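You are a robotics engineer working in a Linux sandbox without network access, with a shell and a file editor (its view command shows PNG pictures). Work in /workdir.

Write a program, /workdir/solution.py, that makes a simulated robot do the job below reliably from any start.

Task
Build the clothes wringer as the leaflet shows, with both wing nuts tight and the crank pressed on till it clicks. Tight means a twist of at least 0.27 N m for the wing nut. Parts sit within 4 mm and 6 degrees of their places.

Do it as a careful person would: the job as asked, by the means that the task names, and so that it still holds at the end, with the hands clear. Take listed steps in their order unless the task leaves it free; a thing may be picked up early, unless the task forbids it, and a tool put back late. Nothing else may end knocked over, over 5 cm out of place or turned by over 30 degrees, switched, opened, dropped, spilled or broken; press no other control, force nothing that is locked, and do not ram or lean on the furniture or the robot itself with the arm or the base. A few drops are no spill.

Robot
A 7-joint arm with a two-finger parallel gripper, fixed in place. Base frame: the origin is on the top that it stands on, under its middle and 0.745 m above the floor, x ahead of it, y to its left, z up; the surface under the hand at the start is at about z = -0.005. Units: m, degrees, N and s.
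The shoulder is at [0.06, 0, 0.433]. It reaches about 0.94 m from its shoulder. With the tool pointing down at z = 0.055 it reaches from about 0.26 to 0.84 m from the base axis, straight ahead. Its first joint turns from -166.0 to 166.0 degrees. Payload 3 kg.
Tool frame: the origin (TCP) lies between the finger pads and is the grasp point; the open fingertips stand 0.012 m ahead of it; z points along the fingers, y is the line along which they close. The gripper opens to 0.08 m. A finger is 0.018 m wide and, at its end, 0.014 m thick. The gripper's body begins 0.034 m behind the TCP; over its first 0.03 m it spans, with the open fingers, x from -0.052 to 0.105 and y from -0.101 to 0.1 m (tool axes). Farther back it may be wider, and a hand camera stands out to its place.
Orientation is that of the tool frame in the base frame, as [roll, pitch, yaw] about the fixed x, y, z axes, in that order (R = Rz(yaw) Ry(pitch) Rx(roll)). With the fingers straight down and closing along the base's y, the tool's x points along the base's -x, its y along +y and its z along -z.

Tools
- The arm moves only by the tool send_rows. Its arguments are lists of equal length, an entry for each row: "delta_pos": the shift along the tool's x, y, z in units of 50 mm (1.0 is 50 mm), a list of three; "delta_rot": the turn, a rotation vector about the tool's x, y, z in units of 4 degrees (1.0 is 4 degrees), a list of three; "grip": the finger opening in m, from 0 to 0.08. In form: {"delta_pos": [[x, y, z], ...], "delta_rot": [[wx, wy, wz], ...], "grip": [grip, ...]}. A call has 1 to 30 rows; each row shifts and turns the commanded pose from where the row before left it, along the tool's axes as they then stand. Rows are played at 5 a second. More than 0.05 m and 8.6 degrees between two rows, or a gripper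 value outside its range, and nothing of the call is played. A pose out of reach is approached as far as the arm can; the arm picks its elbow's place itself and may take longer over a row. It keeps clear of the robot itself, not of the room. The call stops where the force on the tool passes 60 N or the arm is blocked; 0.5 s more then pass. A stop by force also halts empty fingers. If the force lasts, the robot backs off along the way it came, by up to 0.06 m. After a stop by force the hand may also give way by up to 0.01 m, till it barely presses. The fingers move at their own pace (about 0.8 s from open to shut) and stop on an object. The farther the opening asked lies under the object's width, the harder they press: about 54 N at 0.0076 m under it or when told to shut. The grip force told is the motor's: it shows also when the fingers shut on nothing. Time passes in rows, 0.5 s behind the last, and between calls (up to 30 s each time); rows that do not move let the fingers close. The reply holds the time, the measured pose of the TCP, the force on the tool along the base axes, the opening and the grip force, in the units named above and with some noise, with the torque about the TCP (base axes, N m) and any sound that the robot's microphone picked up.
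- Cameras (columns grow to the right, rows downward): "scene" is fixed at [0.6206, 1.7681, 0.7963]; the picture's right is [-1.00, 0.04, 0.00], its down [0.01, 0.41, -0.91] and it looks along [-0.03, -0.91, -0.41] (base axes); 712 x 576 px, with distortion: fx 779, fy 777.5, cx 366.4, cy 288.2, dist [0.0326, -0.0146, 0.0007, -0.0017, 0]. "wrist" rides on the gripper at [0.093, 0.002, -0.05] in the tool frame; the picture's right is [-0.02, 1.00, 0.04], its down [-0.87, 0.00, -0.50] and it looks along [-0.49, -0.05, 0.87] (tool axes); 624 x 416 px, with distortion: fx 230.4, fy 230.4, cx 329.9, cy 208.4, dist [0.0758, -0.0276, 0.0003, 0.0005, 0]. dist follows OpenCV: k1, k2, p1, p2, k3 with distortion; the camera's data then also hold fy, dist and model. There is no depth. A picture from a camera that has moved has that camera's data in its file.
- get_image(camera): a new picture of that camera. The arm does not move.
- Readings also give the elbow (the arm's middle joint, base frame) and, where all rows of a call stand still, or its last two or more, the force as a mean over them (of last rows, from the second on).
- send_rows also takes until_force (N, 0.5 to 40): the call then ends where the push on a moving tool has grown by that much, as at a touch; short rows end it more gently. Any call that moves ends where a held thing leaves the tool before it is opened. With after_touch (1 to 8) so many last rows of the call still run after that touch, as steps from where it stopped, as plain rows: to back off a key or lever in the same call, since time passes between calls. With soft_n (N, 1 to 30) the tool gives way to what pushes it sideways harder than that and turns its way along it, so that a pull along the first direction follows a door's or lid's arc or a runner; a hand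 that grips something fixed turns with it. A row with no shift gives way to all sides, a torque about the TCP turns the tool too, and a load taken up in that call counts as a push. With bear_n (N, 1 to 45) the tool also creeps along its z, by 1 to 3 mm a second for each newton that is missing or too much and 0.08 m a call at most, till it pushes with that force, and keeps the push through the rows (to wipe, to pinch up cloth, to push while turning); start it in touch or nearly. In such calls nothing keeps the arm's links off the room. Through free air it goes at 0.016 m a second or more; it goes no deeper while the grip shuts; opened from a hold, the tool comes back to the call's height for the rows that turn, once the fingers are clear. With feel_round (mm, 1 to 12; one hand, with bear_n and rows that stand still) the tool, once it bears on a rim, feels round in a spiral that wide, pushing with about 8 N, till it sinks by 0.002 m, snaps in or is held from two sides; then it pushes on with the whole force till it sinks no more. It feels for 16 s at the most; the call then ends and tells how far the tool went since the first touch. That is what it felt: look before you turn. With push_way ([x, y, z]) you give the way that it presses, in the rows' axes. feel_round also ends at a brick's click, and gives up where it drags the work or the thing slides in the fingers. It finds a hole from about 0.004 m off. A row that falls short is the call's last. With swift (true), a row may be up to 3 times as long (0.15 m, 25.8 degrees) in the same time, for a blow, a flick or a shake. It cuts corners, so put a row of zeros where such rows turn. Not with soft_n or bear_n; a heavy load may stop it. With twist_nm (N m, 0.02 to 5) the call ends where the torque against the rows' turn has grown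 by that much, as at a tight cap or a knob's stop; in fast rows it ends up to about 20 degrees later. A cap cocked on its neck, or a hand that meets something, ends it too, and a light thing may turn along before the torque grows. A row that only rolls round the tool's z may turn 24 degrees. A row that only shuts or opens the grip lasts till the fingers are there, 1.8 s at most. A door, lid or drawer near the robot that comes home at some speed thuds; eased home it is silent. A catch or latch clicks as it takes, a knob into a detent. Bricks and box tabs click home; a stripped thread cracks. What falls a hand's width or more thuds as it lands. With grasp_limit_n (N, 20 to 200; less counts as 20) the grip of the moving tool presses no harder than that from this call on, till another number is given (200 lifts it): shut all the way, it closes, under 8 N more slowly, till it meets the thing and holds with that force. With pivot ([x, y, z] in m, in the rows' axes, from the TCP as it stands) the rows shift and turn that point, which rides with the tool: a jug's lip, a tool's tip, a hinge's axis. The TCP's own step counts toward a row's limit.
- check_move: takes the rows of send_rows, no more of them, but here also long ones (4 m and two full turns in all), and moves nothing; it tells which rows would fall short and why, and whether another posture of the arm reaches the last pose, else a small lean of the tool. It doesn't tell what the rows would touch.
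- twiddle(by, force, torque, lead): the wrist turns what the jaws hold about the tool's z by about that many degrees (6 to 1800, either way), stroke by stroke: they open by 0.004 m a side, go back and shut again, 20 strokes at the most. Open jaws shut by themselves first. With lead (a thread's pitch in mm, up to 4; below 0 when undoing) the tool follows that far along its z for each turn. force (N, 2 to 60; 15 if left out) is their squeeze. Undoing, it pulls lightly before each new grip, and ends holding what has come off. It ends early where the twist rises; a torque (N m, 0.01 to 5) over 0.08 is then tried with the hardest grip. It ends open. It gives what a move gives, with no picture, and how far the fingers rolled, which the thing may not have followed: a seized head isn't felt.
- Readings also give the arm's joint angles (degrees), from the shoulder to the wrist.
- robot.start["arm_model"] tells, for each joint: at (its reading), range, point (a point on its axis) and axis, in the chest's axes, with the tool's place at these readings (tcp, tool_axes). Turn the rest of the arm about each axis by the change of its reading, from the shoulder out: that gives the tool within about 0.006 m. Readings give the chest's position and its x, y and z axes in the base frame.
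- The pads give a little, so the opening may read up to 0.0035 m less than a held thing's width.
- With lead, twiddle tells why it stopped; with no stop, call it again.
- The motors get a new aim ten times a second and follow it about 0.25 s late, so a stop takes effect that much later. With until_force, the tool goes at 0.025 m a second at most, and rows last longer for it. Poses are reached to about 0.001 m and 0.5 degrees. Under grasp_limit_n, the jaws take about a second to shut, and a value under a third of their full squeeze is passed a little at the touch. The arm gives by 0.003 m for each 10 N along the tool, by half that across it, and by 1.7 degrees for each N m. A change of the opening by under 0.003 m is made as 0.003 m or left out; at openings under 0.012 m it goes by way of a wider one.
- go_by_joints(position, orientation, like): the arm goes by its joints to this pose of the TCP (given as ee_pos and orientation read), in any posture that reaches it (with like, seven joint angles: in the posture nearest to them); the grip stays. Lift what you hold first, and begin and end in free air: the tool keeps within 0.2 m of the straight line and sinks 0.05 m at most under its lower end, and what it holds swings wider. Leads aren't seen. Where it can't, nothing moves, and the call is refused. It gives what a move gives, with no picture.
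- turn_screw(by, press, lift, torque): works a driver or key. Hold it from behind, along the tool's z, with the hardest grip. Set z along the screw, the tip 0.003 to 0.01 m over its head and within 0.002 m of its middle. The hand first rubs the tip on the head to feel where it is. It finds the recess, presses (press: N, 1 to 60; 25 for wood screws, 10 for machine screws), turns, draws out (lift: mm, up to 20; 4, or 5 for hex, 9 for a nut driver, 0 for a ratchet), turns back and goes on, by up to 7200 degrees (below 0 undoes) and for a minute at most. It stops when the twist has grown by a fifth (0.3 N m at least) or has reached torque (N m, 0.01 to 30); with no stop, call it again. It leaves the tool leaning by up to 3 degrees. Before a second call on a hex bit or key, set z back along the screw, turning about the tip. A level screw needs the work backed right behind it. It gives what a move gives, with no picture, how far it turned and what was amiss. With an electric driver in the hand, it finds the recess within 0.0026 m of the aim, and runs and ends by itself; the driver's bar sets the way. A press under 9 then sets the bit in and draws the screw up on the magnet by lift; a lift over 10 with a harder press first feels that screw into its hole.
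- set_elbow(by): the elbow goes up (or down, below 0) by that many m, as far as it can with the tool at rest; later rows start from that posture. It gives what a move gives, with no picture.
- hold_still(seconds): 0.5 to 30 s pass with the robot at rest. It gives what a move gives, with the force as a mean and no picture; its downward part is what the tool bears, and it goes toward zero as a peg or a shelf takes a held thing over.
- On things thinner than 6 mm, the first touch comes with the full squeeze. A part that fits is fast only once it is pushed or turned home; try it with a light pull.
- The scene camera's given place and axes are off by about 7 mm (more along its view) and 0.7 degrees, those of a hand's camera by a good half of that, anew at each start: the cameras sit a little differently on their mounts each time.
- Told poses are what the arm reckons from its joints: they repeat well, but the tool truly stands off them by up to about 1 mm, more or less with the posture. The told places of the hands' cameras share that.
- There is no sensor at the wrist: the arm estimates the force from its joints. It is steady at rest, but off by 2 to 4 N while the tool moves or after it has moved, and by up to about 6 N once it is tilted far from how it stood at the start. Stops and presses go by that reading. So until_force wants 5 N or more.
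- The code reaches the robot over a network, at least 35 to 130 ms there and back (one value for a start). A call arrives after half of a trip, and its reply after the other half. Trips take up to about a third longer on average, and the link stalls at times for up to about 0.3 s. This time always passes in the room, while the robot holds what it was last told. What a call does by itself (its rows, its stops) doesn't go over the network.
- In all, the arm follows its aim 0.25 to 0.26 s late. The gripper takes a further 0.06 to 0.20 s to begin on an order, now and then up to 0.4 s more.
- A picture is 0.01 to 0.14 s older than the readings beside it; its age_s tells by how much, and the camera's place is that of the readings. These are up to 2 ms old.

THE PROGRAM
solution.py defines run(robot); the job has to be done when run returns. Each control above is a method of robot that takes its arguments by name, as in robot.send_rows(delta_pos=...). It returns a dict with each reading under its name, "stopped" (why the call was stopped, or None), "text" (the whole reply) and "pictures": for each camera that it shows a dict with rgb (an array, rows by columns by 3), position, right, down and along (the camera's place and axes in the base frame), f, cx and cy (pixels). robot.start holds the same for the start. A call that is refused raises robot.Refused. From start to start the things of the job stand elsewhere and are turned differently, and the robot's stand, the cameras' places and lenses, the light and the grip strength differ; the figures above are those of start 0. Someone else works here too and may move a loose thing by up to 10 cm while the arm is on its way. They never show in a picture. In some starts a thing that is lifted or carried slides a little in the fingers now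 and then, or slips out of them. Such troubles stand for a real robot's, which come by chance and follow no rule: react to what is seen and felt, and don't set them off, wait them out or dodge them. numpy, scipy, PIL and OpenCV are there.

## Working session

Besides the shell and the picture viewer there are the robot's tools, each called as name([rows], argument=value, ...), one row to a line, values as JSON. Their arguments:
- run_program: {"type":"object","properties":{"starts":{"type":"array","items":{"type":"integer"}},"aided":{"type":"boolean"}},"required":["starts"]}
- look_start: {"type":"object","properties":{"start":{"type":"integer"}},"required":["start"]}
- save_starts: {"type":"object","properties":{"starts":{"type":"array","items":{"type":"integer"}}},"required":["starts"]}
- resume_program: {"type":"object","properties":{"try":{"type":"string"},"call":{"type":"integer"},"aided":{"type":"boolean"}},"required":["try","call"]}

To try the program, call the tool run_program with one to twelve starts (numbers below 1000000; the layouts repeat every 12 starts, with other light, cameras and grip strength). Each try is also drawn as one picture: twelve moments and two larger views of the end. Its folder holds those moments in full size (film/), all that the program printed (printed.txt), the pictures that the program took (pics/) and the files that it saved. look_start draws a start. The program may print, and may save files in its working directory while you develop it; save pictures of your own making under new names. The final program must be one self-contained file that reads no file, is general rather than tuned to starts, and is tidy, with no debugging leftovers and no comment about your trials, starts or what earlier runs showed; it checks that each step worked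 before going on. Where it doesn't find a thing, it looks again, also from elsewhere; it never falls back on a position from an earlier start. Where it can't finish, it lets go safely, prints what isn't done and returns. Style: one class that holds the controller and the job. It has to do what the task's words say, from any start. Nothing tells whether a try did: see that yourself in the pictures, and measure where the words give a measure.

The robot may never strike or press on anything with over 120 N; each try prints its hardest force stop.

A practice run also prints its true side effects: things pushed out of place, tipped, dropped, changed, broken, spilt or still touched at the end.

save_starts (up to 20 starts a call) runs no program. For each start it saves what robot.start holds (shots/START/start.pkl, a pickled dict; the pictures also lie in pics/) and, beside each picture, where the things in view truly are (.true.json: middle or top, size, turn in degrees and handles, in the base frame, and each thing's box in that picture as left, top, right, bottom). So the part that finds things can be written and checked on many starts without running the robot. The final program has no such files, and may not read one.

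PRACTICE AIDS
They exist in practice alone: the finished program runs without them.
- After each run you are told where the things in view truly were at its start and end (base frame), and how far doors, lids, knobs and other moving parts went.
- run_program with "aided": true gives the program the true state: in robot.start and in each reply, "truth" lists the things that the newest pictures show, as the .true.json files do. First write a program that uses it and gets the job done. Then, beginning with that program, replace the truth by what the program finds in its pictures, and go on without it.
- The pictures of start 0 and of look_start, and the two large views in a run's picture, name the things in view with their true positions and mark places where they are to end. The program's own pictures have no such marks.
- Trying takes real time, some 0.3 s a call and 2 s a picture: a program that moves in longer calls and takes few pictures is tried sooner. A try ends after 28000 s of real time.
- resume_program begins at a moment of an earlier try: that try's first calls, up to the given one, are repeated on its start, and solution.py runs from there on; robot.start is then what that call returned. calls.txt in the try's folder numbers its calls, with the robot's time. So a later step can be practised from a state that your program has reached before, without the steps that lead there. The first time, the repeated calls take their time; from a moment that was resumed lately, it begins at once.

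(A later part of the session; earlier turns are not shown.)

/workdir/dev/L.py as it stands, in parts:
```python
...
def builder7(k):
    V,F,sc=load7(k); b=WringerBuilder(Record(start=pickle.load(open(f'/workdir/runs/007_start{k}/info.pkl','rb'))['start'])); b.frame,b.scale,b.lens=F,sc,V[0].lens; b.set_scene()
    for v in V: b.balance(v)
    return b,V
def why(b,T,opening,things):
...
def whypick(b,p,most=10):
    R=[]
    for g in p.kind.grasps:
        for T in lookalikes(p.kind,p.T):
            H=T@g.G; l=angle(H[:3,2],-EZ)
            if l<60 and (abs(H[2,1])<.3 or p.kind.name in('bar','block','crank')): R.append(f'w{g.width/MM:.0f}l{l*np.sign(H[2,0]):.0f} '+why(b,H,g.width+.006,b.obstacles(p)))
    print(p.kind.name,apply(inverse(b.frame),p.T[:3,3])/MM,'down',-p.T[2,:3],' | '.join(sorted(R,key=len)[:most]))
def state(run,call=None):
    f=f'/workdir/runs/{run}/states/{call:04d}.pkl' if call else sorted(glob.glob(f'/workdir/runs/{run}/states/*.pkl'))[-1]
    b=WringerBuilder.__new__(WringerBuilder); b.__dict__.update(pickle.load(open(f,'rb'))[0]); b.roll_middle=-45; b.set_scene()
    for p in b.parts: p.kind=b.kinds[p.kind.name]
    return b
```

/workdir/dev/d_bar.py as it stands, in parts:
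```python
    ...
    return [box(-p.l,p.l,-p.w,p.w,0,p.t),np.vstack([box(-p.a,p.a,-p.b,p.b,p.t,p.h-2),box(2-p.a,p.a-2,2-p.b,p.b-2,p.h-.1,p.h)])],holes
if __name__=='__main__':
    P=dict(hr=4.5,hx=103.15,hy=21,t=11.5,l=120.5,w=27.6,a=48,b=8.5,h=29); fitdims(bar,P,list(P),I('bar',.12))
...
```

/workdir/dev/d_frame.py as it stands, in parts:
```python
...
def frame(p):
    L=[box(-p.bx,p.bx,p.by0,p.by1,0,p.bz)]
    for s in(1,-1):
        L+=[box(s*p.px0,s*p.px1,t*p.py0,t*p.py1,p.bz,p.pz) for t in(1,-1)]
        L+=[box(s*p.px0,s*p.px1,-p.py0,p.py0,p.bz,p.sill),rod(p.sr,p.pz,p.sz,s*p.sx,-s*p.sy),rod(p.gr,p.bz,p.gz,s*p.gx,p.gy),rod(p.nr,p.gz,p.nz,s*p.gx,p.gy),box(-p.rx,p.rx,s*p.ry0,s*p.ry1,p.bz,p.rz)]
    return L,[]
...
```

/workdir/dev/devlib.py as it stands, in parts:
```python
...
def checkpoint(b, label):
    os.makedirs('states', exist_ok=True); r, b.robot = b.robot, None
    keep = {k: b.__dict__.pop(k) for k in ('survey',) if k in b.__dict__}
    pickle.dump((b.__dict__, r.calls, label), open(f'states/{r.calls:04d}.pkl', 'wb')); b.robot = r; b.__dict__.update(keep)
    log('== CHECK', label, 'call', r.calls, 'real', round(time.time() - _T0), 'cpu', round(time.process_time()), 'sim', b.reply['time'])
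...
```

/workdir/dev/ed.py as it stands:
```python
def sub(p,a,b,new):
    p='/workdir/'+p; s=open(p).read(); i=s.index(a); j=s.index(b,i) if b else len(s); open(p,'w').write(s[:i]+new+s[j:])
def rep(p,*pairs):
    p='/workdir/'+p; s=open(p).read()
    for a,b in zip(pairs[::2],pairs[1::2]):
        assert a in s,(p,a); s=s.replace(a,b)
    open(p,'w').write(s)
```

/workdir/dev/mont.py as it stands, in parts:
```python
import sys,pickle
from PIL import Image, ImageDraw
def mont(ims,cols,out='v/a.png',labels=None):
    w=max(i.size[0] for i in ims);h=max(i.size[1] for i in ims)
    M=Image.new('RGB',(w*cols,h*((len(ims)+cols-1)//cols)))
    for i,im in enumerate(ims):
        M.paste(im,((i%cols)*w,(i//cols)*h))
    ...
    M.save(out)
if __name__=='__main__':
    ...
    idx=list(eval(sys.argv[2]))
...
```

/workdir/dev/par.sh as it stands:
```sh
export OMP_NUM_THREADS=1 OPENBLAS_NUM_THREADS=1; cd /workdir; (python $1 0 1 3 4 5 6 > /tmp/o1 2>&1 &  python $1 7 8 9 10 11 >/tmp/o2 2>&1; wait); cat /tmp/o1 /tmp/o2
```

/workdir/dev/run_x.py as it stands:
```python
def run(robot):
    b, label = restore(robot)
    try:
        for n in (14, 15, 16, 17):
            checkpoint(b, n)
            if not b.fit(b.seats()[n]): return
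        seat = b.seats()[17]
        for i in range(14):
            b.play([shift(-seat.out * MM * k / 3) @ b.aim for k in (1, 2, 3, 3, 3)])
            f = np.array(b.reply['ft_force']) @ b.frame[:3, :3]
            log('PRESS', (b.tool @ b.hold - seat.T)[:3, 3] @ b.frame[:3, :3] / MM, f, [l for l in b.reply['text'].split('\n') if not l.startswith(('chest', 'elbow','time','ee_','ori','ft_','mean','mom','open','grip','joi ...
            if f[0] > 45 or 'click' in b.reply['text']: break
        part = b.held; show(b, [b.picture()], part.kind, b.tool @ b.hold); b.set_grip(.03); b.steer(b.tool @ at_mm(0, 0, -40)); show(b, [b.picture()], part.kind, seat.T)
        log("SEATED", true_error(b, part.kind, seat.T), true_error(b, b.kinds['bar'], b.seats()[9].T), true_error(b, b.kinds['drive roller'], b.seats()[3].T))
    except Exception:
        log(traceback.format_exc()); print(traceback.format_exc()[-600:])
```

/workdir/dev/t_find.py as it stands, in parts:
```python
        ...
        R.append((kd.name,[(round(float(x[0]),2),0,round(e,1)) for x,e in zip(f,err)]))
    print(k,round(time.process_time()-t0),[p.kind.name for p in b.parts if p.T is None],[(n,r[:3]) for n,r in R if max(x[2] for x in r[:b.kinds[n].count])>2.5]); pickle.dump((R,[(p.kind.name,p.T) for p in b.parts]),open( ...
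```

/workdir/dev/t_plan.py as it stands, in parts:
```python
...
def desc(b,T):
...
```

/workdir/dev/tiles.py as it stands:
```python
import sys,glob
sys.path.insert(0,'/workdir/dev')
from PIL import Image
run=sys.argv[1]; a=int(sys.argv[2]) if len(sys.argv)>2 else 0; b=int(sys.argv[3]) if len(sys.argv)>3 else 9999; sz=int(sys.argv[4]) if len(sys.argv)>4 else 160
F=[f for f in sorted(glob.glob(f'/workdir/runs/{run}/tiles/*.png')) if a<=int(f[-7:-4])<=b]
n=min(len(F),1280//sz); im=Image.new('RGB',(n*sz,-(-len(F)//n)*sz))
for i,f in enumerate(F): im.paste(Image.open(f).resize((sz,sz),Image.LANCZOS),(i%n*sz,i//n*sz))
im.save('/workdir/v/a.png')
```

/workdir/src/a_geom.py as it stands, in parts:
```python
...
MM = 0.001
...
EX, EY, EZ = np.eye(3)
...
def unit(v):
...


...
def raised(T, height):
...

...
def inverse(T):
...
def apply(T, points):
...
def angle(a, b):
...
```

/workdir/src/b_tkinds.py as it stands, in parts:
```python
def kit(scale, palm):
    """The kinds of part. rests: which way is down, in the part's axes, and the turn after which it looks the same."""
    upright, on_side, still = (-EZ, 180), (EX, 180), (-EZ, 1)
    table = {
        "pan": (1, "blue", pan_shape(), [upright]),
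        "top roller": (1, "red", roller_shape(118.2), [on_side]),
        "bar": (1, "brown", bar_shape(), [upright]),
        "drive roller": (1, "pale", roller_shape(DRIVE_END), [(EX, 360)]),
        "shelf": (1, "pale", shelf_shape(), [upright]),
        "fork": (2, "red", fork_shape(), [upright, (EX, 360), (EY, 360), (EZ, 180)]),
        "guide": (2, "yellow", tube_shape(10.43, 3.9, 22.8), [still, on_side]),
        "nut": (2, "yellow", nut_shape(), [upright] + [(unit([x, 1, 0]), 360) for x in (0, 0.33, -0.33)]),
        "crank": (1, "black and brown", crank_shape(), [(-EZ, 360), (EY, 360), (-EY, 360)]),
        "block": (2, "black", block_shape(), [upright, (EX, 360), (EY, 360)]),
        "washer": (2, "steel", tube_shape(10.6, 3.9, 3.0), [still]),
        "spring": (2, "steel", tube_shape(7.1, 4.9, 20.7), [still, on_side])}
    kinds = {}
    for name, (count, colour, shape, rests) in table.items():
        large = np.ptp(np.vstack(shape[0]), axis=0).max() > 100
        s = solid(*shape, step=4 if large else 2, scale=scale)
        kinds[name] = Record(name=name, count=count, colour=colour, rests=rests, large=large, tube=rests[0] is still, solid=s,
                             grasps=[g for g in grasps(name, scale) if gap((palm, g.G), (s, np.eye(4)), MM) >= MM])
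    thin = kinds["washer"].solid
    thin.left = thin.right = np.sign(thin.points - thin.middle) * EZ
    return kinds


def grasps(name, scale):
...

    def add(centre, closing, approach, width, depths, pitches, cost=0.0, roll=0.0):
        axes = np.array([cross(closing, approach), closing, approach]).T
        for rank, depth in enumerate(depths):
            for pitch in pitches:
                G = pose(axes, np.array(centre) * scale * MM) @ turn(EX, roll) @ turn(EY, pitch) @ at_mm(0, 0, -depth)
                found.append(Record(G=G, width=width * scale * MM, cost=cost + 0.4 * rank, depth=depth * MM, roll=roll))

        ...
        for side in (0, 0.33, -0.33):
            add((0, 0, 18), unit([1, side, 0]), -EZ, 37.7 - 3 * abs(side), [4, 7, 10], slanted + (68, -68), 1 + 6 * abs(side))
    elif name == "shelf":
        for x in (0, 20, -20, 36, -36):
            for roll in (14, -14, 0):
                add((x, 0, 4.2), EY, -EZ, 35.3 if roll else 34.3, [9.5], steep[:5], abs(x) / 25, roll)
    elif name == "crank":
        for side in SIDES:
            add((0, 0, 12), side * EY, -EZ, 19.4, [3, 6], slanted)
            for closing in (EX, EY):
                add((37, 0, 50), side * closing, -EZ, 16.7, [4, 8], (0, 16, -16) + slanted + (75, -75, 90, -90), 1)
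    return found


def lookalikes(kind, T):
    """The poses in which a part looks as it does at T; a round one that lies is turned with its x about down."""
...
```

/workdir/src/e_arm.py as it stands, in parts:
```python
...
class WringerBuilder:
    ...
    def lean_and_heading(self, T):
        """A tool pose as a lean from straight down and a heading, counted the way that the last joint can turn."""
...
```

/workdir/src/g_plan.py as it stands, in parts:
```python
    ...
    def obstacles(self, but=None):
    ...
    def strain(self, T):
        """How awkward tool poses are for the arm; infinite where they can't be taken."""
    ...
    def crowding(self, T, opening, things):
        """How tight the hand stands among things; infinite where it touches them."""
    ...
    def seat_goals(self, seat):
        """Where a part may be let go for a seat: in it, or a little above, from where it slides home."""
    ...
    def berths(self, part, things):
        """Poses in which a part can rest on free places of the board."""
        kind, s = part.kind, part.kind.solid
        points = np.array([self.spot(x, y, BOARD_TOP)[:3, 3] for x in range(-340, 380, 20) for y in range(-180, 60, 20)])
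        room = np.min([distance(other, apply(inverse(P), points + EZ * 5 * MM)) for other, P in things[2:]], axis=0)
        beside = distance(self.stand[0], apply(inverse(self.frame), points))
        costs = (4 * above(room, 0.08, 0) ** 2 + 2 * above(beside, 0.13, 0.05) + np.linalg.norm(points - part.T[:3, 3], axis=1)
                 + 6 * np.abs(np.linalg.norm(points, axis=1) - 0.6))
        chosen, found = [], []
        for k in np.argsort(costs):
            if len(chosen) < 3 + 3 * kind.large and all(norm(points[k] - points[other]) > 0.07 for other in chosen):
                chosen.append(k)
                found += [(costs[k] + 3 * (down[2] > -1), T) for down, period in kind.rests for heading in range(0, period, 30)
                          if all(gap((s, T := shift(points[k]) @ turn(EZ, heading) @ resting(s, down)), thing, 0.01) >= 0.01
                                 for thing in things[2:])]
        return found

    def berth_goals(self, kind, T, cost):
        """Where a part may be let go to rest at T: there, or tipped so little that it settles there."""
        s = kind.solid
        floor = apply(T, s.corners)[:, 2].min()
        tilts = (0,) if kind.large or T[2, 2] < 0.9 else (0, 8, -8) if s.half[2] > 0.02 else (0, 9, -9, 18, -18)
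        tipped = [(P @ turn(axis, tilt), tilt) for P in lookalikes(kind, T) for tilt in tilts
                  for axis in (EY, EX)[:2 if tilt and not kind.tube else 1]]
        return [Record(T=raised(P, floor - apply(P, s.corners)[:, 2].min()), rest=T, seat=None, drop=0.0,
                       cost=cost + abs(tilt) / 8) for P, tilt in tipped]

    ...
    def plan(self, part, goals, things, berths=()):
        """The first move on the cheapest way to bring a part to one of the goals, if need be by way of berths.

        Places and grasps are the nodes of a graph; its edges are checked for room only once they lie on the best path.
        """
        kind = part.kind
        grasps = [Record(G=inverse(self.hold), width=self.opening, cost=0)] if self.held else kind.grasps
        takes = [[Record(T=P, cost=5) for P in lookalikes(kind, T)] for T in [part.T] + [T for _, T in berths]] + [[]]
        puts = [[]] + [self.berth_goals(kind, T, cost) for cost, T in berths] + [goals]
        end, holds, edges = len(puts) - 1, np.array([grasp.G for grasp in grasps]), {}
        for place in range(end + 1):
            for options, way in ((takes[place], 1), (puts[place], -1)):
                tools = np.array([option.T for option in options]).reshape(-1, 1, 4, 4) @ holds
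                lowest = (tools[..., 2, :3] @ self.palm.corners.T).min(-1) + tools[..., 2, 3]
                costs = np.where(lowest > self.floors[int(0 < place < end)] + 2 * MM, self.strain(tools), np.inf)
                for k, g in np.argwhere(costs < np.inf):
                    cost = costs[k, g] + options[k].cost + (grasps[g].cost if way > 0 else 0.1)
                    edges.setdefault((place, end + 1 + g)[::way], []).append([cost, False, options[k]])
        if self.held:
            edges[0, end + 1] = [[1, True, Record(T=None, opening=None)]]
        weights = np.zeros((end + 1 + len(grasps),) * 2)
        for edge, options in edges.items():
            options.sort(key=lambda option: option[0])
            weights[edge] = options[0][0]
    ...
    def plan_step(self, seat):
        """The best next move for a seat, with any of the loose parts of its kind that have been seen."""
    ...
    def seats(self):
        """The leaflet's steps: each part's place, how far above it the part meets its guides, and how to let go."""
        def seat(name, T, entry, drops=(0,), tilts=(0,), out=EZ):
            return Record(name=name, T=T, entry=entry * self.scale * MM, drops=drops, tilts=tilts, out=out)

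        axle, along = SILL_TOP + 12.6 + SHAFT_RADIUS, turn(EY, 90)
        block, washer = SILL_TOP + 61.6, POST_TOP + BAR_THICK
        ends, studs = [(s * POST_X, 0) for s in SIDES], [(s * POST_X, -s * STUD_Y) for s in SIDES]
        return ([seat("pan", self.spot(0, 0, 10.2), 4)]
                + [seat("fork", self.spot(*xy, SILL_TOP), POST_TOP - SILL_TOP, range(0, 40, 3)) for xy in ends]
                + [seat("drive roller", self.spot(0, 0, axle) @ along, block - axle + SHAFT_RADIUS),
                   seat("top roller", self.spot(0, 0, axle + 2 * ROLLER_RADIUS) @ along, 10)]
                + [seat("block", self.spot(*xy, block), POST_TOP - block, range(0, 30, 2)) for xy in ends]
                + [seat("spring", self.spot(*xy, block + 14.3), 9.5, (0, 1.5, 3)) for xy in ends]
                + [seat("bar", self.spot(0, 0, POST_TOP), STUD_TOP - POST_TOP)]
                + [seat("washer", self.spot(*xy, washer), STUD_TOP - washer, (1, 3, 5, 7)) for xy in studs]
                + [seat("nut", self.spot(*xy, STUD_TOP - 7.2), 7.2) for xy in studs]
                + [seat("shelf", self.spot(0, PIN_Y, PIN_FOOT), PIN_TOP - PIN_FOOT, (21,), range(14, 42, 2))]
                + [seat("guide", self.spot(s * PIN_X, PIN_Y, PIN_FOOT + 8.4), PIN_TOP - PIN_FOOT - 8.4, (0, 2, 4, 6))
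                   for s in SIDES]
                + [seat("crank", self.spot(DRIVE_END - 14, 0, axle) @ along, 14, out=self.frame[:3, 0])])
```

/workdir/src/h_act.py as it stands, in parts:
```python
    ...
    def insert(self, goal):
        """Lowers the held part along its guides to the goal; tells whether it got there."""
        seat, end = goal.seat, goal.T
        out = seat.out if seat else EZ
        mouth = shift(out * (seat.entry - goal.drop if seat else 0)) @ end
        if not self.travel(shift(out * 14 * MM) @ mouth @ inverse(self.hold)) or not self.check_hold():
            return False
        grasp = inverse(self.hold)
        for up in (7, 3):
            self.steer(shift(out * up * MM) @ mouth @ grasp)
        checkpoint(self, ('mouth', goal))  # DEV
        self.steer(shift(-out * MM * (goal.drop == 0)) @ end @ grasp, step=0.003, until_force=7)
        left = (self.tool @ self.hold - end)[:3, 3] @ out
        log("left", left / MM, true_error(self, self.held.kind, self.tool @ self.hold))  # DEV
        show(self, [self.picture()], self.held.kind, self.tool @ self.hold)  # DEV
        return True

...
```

View /workdir/v/a.png

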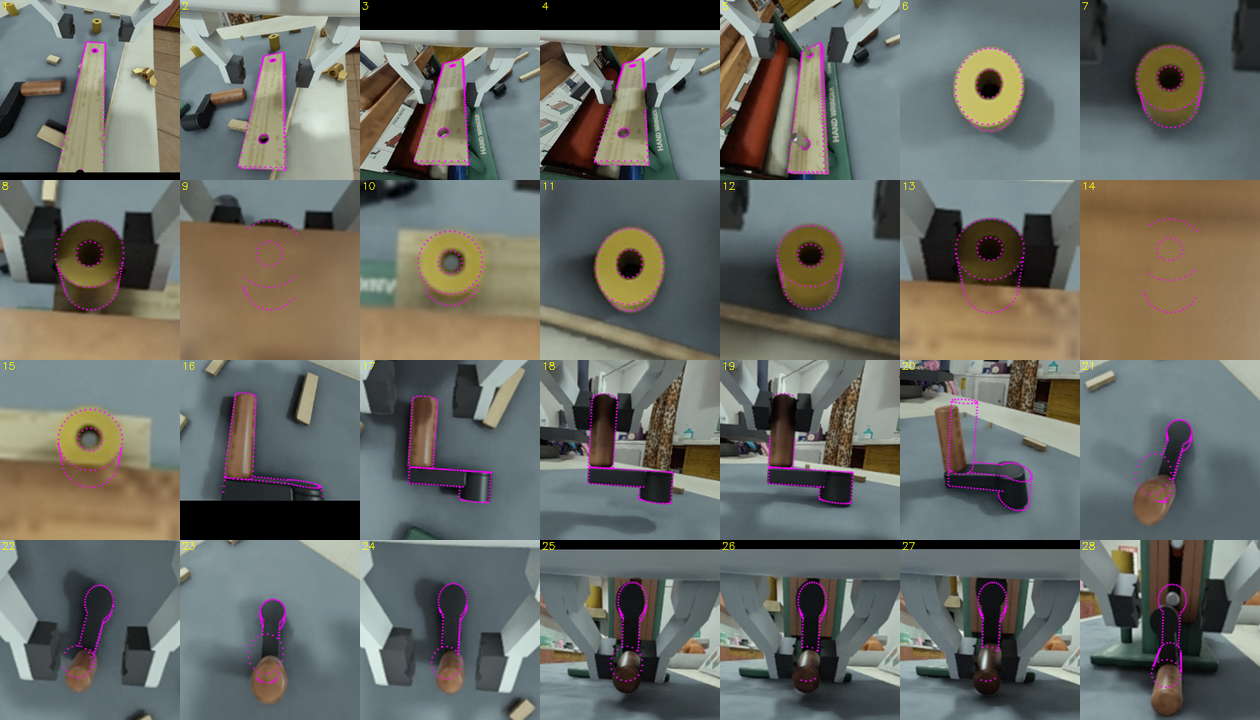

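```bash
cd /workdir/dev; python - <<'EOF'
from ed import *
rep('src/b_tkinds.py','[(-EZ, 360), (EY, 360), (-EY, 360)]','[(unit([0.21, 0, -1]), 360), (EY, 360), (-EY, 360)]',
 'cost=0.0, roll=0.0):','cost=0.0, roll=0.0, fits=True):','depth=depth * MM, roll=roll))','roll=roll, fits=fits))','(75, -75, 90, -90), 1)','(75, -75, 90, -90), 1, fits=False)',
 '19.4, [3, 6], slanted)','19.4, [3, 6], (24, 31, 38, 45, 52, -24, -31, -38, -45, -52))')
rep('src/g_plan.py','(down[2] > -1)','(down[2] > -0.9)','''                for k, g in np.argwhere(costs < np.inf):''','''                for k, g in np.argwhere((costs < np.inf) & [grasp.fits or not (place == end and goals[0].seat) for grasp in grasps]):''',
 'tilts = (0,) if kind.large or T[2, 2] < 0.9 else','tilts = (0,) if kind.large or T[2, 2] < 0.99 else','width=self.opening, cost=0)','width=self.opening, cost=0, fits=True)')
rep('src/h_act.py',"checkpoint(self, ('mouth', goal))","self.goal = goal; checkpoint(self, 'mouth')")
rep('dev/run_x.py','(14, 15, 16, 17)','(17,)','range(14)','range(24)')
EOF
cd ..; cat > dev/t.py <<'EOF'
from L import *
from t_plan import desc
b=state('017_start5',297); seat=b.seats()[17]; p=[p for p in b.parts if p.kind.name=='crank'][0]
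for g in p.kind.grasps:
    H=seat.T@g.G
    if g.fits and H[2,2]<0: print(desc(b,H),g.G[:3,3]/MM,why(b,H,g.width,b.obstacles(p)),b.strain(H).round(1),b.crowding(H,g.width,b.obstacles(p)))
q=b.plan_step(seat); print(q and (q.cost,q.moves,desc(b,q.T@q.grasp.G),desc(b,q.goal.T@q.grasp.G)))
EOF
python dev/t.py; ./mk.sh run_x 017_start5 297
```

```text
l66 h360 [-1.22  0.   14.56] OK 3.9 0.0
l59 h360 [-1.55  0.   14.39] OK 3.8 0.0
l52 h360 [-1.85  0.   14.18] OK 3.7 0.9231850452470695
l45 h360 [-2.12  0.   13.94] P:frame-2.3 3.5 inf
l38 h360 [-2.36  0.   13.66] P:frame-2.3,P:bar1.8,P:washer-1.1 3.3 inf
l66 h360 [-2.44  0.   17.3 ] OK 3.9 0.0
l59 h360 [-3.09  0.   16.96] OK 3.8 0.0
l52 h360 [-3.69  0.   16.54] OK 3.7 0.388792534081025
l45 h360 [-4.24  0.   16.06] P:frame-2.3 3.5 inf
l38 h360 [-4.73  0.   15.51] P:frame-2.3,P:washer1.3 3.2 inf
l66 h180 [-1.22  0.   14.56] P:table-8.4,P:board-17.7 5.6 inf
l59 h180 [-1.55  0.   14.39] P:board-4.4 5.2 inf
l52 h180 [-1.85  0.   14.18] OK 4.8 0.07324709807520793
l45 h180 [-2.12  0.   13.94] OK 4.3 0.0
l38 h180 [-2.36  0.   13.66] OK 3.7 0.09765657307617326
l66 h180 [-2.44  0.   17.3 ] P:table-7.2,P:board-16.5 5.6 inf
l59 h180 [-3.09  0.   16.96] P:board-2.9 5.2 inf
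l52 h180 [-3.69  0.   16.54] OK 4.7 7.615505939540212e-07
l45 h180 [-4.24  0.   16.06] OK 4.2 0.0
l38 h180 [-4.73  0.   15.51] OK 3.7 0.22266872489208753
(np.float64(20.972264386530515), 2, 'l30 h113', 'l61 h239')
```

resume_program(try="017_start5", call=297, aided=true)

```text
start 5: the program ran to its end; ended at 668 s after 66 calls; force stops 0; side effects: none; picture: runs/018_start5/film.png
truly, at the start (base frame, m): drip pan middle [0.746, 0.127, 0.016], turned -56.0 degrees; drive roller middle [0.788, -0.121, 0.028], turned -52.0 degrees; top roller middle [0.734, -0.067, 0.028], turned 128.0 degrees; top bar middle [0.805, -0.209, 0.027], turned 47.0 degrees; feed shelf middle [0.618, 0.288, 0.017], turned 144.0 degrees; bearing fork middle [0.496, 0.283, 0.035], turned 16.0 degrees; pressure block middle [0.405, 0.2, 0.018], turned 76.0 degrees; coil spring middle [0.305, 0.45, 0.007], turned 22.0 degrees; cloth guide middle [0.498, 0.374, 0.017], turned 35.0 degrees; steel washer middle [0.418, 0.404, 0.015], turned 113.0 degrees; bearing fork middle [0.417, 0.319, 0.035], turned -66.0 degrees; pressure block middle [0.576, 0.386, 0.018], turned 170.0 degrees; coil spring middle [0.333, 0.408, 0.007], turned -94.0 degrees; cloth guide middle [0.332, 0.23, 0.017], turned 146.0 degrees; steel washer middle [0.474, 0.453, 0.015], turned -47.0 degrees; wringer crank middle [0.595, 0.225, 0.015], turned 151.0 degrees
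truly, at the end (base frame, m): drip pan middle [0.58, 0.038, 0.027], turned 129.0 degrees; drive roller middle [0.577, 0.043, 0.064], turned 38.0 degrees; top roller middle [0.581, 0.036, 0.101], turned 38.0 degrees; top bar middle [0.581, 0.037, 0.157], turned 128.0 degrees; feed shelf middle [0.62, 0.07, 0.074], turned 129.0 degrees; bearing fork middle [0.518, 0.116, 0.077], turned -52.0 degrees; pressure block middle [0.643, -0.042, 0.119], turned 129.0 degrees; coil spring middle [0.518, 0.116, 0.132], turned 3.0 degrees; cloth guide middle [0.579, 0.121, 0.089], turned 35.0 degrees; steel washer middle [0.628, -0.055, 0.156], turned 16.0 degrees; bearing fork middle [0.644, -0.043, 0.077], turned -52.0 degrees; pressure block middle [0.518, 0.116, 0.119], turned 128.0 degrees; coil spring middle [0.643, -0.041, 0.132], turned -142.0 degrees; cloth guide middle [0.661, 0.018, 0.089], turned 140.0 degrees; steel washer middle [0.534, 0.129, 0.156], turned -79.0 degrees; wringer crank middle [0.489, 0.154, 0.046], turned 118.0 degrees
```

```bash
cd /workdir; grep -v '^  \|^travel' runs/018_start5/log.txt | sed 's/  */ /g' | cut -c1-190; python dev/tiles.py 018_start5 0 99 180
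```

```text
resumed 17 297 [0.6543, 0.0313, 0.1776] [0.6544, 0.0314, 0.1774]
== CHECK 17 call 297 real 101 cpu 1 sim 555.1
plan crank moves 2 cost 21.0 at [ 95.5 -105. 8.8] up [-0. 1. -0.] l30 h113 > l61 h239 drop 0 w16 G[36.4 6.9 53.2] r0.0
inspect crank merit 0.73 (0.53, 0.94, 0.12) moved [ 0.4 -0.2 0.2] 0.4 TRUE[-0.2 0. 0.5] tilt 90
took crank width 16.4 15.2 [ 0.1 -0.5 -0.1] 49.8
hold crank [-0.3 0.2 -0.6] [-0.2 -1.2 -0.1] 0.28 0.35 TRUE[-0.5 -0.3 0.6] tilt 11 TRUE[-0.4 -0.3 0.6] tilt 11
== CHECK mouth call 314 real 137 cpu 2 sim 587.1
left 0.3652 TRUE[-0.9 -0.9 0.3] tilt 12
SEATED crank TRUE[ 0.1 -1.1 0.1] tilt 12
plan crank moves 1 cost 10.2 at [ 294.3 -132.8 1.4] up [-0.2 0. 1. ] l40 h322 > l38 h180 drop 0 w19 G[-2.4 0. 13.7] r0.0
inspect crank merit 0.65 (0.49, 0.98, 0.33) moved [-0.3 0.4 -0.1] 1.5 TRUE[ 0.9 -0.6 -0. ] tilt 12
took crank width 19.1 18.9 [ 0.4 -0.2 -0.3] 49.9
hold crank [-0. 0.1 0.1] [-0.1 0.5 -0.1] 0.43 0.44 TRUE[-0.6 -0.3 0.5] tilt 90 TRUE[-0.5 -0.3 0.8] tilt 90
== CHECK mouth call 333 real 177 cpu 2 sim 620.4
left -0.533 TRUE[ 0.3 -0. 0.7] tilt 91
PRESS [-2.1 -0.1 -0.3] [2.8 1.4 0. ] []
PRESS [-2.3 -0.5 -0.3] [2.4 1.8 0. ] []
SOUND 338 ['heard: snap']
PRESS [-3.6 -0.4 -0.2] [3.3 0.7 2.4] ['heard: snap']
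PRESS [-4. -0.4 0. ] [6.7 2.1 3.9] []
PRESS [-4.6 -0.4 0.3] [ 3.3 0.7 -2.7] []
PRESS [-4.9 -0.3 0.1] [10.8 1.2 0.8] []
PRESS [-4.9 -0.3 0.1] [10.3 0.9 0.7] []
PRESS [-5. -0.5 0. ] [13.7 1.6 0.9] []
PRESS [-5.1 -0.4 0. ] [15.1 0.7 0.7] []
PRESS [-5.3 -0.6 0. ] [17.1 1.7 0.9] []
PRESS [-7.8 -1. 0.1] [15. 1.2 1.3] []
PRESS [-7.8 -1.1 0.1] [14.8 1.2 1.2] []
PRESS [-8. -1.1 0.1] [18.5 1.1 1.1] []
PRESS [-10.3 -1.2 -0.1] [15.3 1.8 2. ] []
PRESS [-10.4 -1.2 -0.1] [17. 2.7 2.1] []
PRESS [-10.5 -1.1 -0.1] [18. 1.5 2. ] []
PRESS [-12.5 -1.3 0. ] [15.3 2.3 1.6] []
PRESS [-14.2 -0.7 0. ] [14. 0.7 -0. ] []
PRESS [-14.4 -0.9 -0.1] [16.4 1.1 2.9] []
PRESS [-16.2 -0.3 0. ] [14.2 0.3 -0. ] []
PRESS [-16.4 -0.5 0. ] [16.6 0.8 -0.2] []
PRESS [-19.9 -0.6 0. ] [13. 0.5 -0. ] []
PRESS [-19.9 -0.6 0. ] [14.2 0.9 0.1] []
PRESS [-20. -0.7 0. ] [17.4 1.4 0. ] []
SEATED TRUE[19.5 0.1 0.2] tilt 90 TRUE[15.3 0.2 0.6] tilt 0 TRUE[17.6 0.6 -0.2] tilt 90
```

View /workdir/v/a.png

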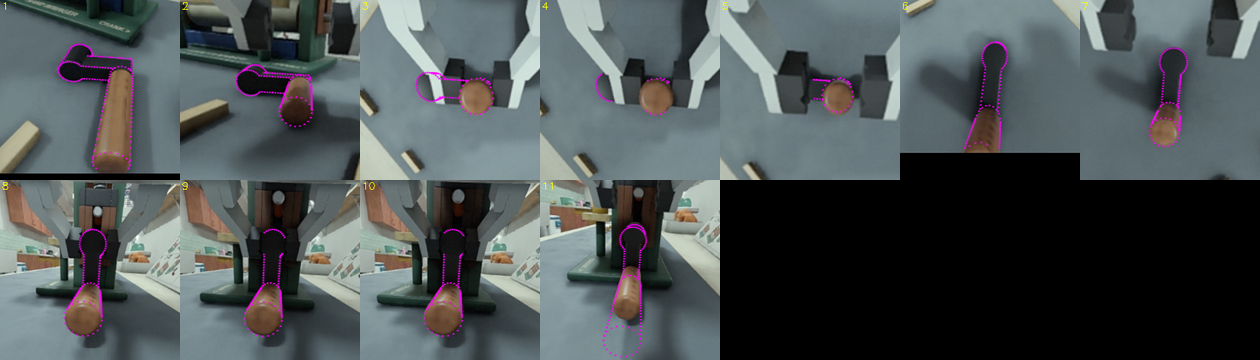

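```bash
cd /workdir && sed -i 's/DRIVE_END - 14, 0, axle) @ along, 14/DRIVE_END - 16, 0, axle) @ along, 16/' src/g_plan.py && cat > dev/t_plan.py <<'EOF'
from L import *
def desc(b,T):
    return f"l{angle(T[:3,2],-EZ):.0f} h{(b.lean_and_heading(T)[1]-np.degrees(np.arctan2(b.frame[1,0],b.frame[0,0])))%360:.0f}"
def diag(b,p,seat):
    th=b.obstacles(p); f=lambda T,g,m: np.isfinite(b.strain(T@g.G)) and np.isfinite(b.crowding(T@g.G,g.width+m,th))
    A={i for i,g in enumerate(p.kind.grasps) if any(f(T,g,.006) for T in lookalikes(p.kind,p.T))}
    B={i for i,g in enumerate(p.kind.grasps) if g.fits and any(f(o.T,g,.005) for o in b.seat_goals(seat)[::-1])}
    print('   ',p.kind.name,apply(inverse(b.frame),p.T[:3,3])/MM,'down',-p.T[2,:3],'zdir',p.T[:3,2]@b.frame[:3,:3],'picks',len(A),'goals',len(B),'berths',len(b.berths(p,th)))
    if not A: whypick(b,p,5)
if __name__=='__main__':
  for k in map(int,sys.argv[1:]):
    b,V=builder7(k); t0=time.process_time(); line=''
    b.parts=[Record(kind=b.kinds[n],T=T,seat=None) for n,T in pickle.load(open(f'dev/fit1_{k}.pkl','rb'))[1]]
    for seat in b.seats():
        q=b.plan_step(seat)
        if q: p=q.part; line+=f"{seat.name[:5]}{'*'*(q.moves-1)} {q.cost:.0f} {desc(b,q.T@q.grasp.G).split()[0]}>{desc(b,q.goal.T@q.grasp.G)} d{q.goal.drop/MM:.0f} w{q.grasp.width/MM:.0f} r{q.grasp.roll:.0f} t{angle(q.goal.T[:3,2],EZ):.0f}| "*bool(q.cost>13.5)
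        if not q or p.kind.name!=seat.name:
            p=[p for p in b.parts if p.kind.name==seat.name and not p.seat][0]; line+=seat.name.upper()+'?'*(p.T is None)+'| '
            if p.T is not None: diag(b,p,seat)
        p.seat=seat; p.T=seat.T if seat.name!='nut' else raised(seat.T,-.0063)
    print(k,round(time.process_time()-t0),line.replace(' r0','').replace(' t0','').replace(' d0',''))
EOF
bash dev/par.sh dev/t_plan.py
```

```text
    nut [217.18   5.65   6.99] down [ 0.31  0.95 -0.  ] zdir [-0.25 -0.97 -0.  ] picks 0 goals 96 berths 126
nut [217.18   5.65   6.99] down [ 0.31  0.95 -0.  ] w37l52 P:board0.9,P:frame-7.8,P:fork-6.8 | w37l52 P:board-0.9,P:frame-7.8,P:fork-8.3 | w37l52 P:board-2.7,P:frame-7.8,P:fork-10.0 | w37l-30 P:board1.1,P:frame-5.8,P:rests-0.9 | w37l-30 P:board-4.1,P:frame-5.8,P:rests-5.9
    crank [ 149.4  -147.54    8.99] down [ 0. -1.  0.] zdir [-0.02  1.    0.  ] picks 0 goals 10 berths 108
crank [ 149.4  -147.54    8.99] down [ 0. -1.  0.] w17l0 OK | w17l0 OK | w17l45 arm(b-54,s264),P:frame-43.1,P:pan1.7 | w17l38 arm(b-46,s269),P:frame-39.1,P:pan2.0 | w17l30 arm(b-35,s272),P:frame-42.9,P:pan2.2
0 15 block* 21 l20>l36 h265 w40 t9| bar 14 l21>l25 h183 w18 r20| nut 14 l22>l68 h72 w37| NUT| CRANK| 
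    crank [176.1  -95.44   8.92] down [ 0. -1.  0.] zdir [-0.92  0.39 -0.  ] picks 0 goals 7 berths 108
crank [176.1  -95.44   8.92] down [ 0. -1.  0.] w16l0 P:bar-3.1,P:nut-0.9 | w16l0 P:bar-3.1,P:nut-1.5 | w16l-0 P:bar-3.1,P:shelf-9.8,P:nut-0.9 | w16l-0 P:bar-3.1,P:shelf-9.8,P:nut-1.5 | w16l52 P:board1.6,P:frame-24.1,P:pan-1.5
1 12 guide 15 l30>l60 h105 w20| CRANK| 
    crank [137.31 -98.35   9.46] down [ 0. -1.  0.] zdir [-0.99 -0.12 -0.  ] picks 0 goals 10 berths 108
crank [137.31 -98.35   9.46] down [ 0. -1.  0.] w17l52 P:board-0.3,P:frame0.3,P:shelf-22.5 | w17l52 P:board2.2,P:shelf-22.5,P:guide-1.3 | w17l45 P:frame-1.5,P:shelf-23.5,P:guide2.4 | w17l45 P:frame-4.3,P:shelf-23.3,F:board-1.8 | w17l38 P:frame-7.7,P:shelf-22.4,P:guide-1.4
3 12 fork* 17 l38>l38 h283 w40| CRANK| 
    nut [239.02  14.46   7.28] down [ 0.31  0.95 -0.  ] zdir [-0.96  0.28  0.  ] picks 0 goals 96 berths 126
nut [239.02  14.46   7.28] down [ 0.31  0.95 -0.  ] w38l22 P:frame-0.6,P:bar-8.8,P:block0.8 | w38l22 P:frame-2.0,P:bar-8.8,P:block0.8 | w38l22 P:frame-2.7,P:bar-8.8,P:block0.8 | w38l-22 P:frame-0.6,P:bar-8.8,P:block0.8 | w38l-22 P:frame-2.0,P:bar-8.8,P:block0.8
4 14 NUT| crank* 15 l0>l12 h5 w17 t12| 
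    nut [ 225.16 -259.12   -2.63] down [-0.  1. -0.] zdir [-0.88  0.48  0.  ] picks 0 goals 94 berths 126
nut [ 225.16 -259.12   -2.63] down [-0.  1. -0.] w37l22 F:board-0.6 | w37l30 P:shelf2.5,F:board-1.2 | w37l38 P:shelf-4.6,F:table0.3,F:table0.3 | w37l52 P:table-2.9,P:board-8.4,P:rests0.1 | w37l52 P:table-1.1,P:board-9.3,P:rests1.9
5 14 NUT| crank* 20 l45>l46 h87 w16 t12| 
    nut [343.21 102.46   3.86] down [-0.23  0.9   0.37] zdir [ 0.78  0.5  -0.37] picks 0 goals 96 berths 126
nut [343.21 102.46   3.86] down [-0.23  0.9   0.37] w38l44 F:table-2.3,F:board-11.5 | w38l60 P:table-13.2,P:board0.4,F:table-2.8 | w38l52 P:table-3.3,F:table-3.1,F:table-6.6 | w38l60 P:table-11.7,P:board1.7,F:table-1.3 | w38l52 P:table-1.5,F:table-1.2,F:table-4.8
    crank [ 416.99 -143.86    9.73] down [ 0.28 -0.96  0.01] zdir [ 0.66 -0.75 -0.01] picks 0 goals 10 berths 108
crank [ 416.99 -143.86    9.73] down [ 0.28 -0.96  0.01] w17l34 F:table-8.7 | w17l22 F:table-7.5 | w17l16 F:table-5.9 | w17l41 F:table-6.0 | w17l34 F:table-5.4
6 15 block* 20 l16>l16 h33 w41| nut 14 l22>l68 h288 w38| NUT| CRANK| 
    fork [266.49 116.74   2.01] down [1. 0. 0.] zdir [-0.41  0.91  0.  ] picks 0 goals 62 berths 108
fork [266.49 116.74   2.01] down [1. 0. 0.] w38l52 arm(b-32,s468),P:table1.5,P:robot-55.1 | w38l45 arm(b-44,s477),P:robot-44.7,P:back-68.5 | w38l38 arm(b-54,s482),P:robot-32.5,P:back-54.0 | w38l-30 arm(b-60,s483),P:table1.5,P:robot-38.0 | w38l30 arm(b-60,s483),P:robot-25.6,P:back-39.0
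    nut [ 285.89 -255.67   -2.61] down [0. 1. 0.] zdir [-0.74  0.67  0.  ] picks 0 goals 96 berths 126
nut [ 285.89 -255.67   -2.61] down [0. 1. 0.] w37l30 F:board-0.8 | w37l22 F:board-0.3 | w37l38 P:shelf1.2,F:table0.2,F:table0.1 | w37l38 P:shelf1.2,F:table-4.6,F:table-4.6 | w37l38 P:shelf1.2,F:table-2.2,F:table-2.2
7 13 fork 14 l24>l24 h270 d36 w23| FORK| bar 14 l33>l36 h174 w18 r20| NUT| crank** 31 l9>l0 h249 w16 t90| 
    nut [292.02 119.73  -2.31] down [0. 1. 0.] zdir [ 0.57 -0.82 -0.  ] picks 0 goals 96 berths 126
nut [292.02 119.73  -2.31] down [0. 1. 0.] w37l38 F:board-8.8 | w37l30 F:board-8.0 | w37l22 F:board-7.0 | w37l-22 F:board-7.0 | w37l-30 P:board-6.1,F:board-8.0
8 10 WASHER?| NUT| crank* 16 l16>l20 h288 w16 t12| 
    nut [330.08 -55.23   6.83] down [-0.31  0.95  0.  ] zdir [-0.24  0.97  0.  ] picks 0 goals 96 berths 126
nut [330.08 -55.23   6.83] down [-0.31  0.95  0.  ] w37l38 arm(b-52,s294) | w37l30 arm(b-40,s299) | w37l22 arm(b-27,s297) | w37l-22 arm(b-27,s297) | w37l-30 arm(b-40,s299),P:board1.3
9 13 NUT| crank* 15 l0>l12 h2 w17 t12| 
    nut [ 229.11 -136.3     6.95] down [-0.31  0.95 -0.  ] zdir [-0.07  1.    0.  ] picks 0 goals 96 berths 126
nut [ 229.11 -136.3     6.95] down [-0.31  0.95 -0.  ] w36l38 arm(b-50,s286),F:rests-5.0 | w36l30 arm(b-39,s291),F:rests-4.5 | w36l22 arm(b-26,s288),F:rests-4.0 | w36l-22 arm(b-26,s288),F:rests-4.0 | w36l38 arm(b-50,s280),F:board-4.2,F:rests-5.2
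    nut [285.25 119.88  -2.34] down [-0.31  0.95  0.  ] zdir [ 0.8 -0.6  0. ] picks 0 goals 96 berths 126
nut [285.25 119.88  -2.34] down [-0.31  0.95  0.  ] w36l38 F:board-8.8 | w36l30 F:board-7.9 | w36l22 F:board-7.0 | w36l-22 F:board-7.0 | w36l45 P:board1.0,F:table0.0,F:table-0.0
    crank [170.31 -67.13   9.06] down [ 0. -1.  0.] zdir [-0.95 -0.3  -0.  ] picks 0 goals 10 berths 108
crank [170.31 -67.13   9.06] down [ 0. -1.  0.] w17l0 P:frame-9.6,P:bar-10.0,P:shelf-2.0 | w17l0 P:frame-9.6,P:bar-10.0,P:shelf-1.7 | w17l15 P:frame-5.7,P:bar-4.6,P:shelf-16.8 | w17l15 P:frame-5.3,P:bar-5.6,P:shelf-16.4 | w17l-0 P:frame-7.6,P:bar-10.0,P:shelf-2.0
10 15 NUT| NUT| CRANK| 
    block [329.85 113.57  -4.22] down [-0.39 -0.01 -0.92] zdir [-0.24  0.31  0.92] picks 0 goals 106 berths 90
block [329.85 113.57  -4.22] down [-0.39 -0.01 -0.92] w39l1 F:board-3.9 | w39l8 F:board-4.1 | w39l1 F:board-1.9 | w39l8 F:board-2.9 | w39l-1 F:board-3.9
11 13 BLOCK| bar 15 l23>l31 h4 w18 r-20| nut 17 l38>l52 h72 w36| crank** 29 l7>l15 h95 w16 t90| 
```

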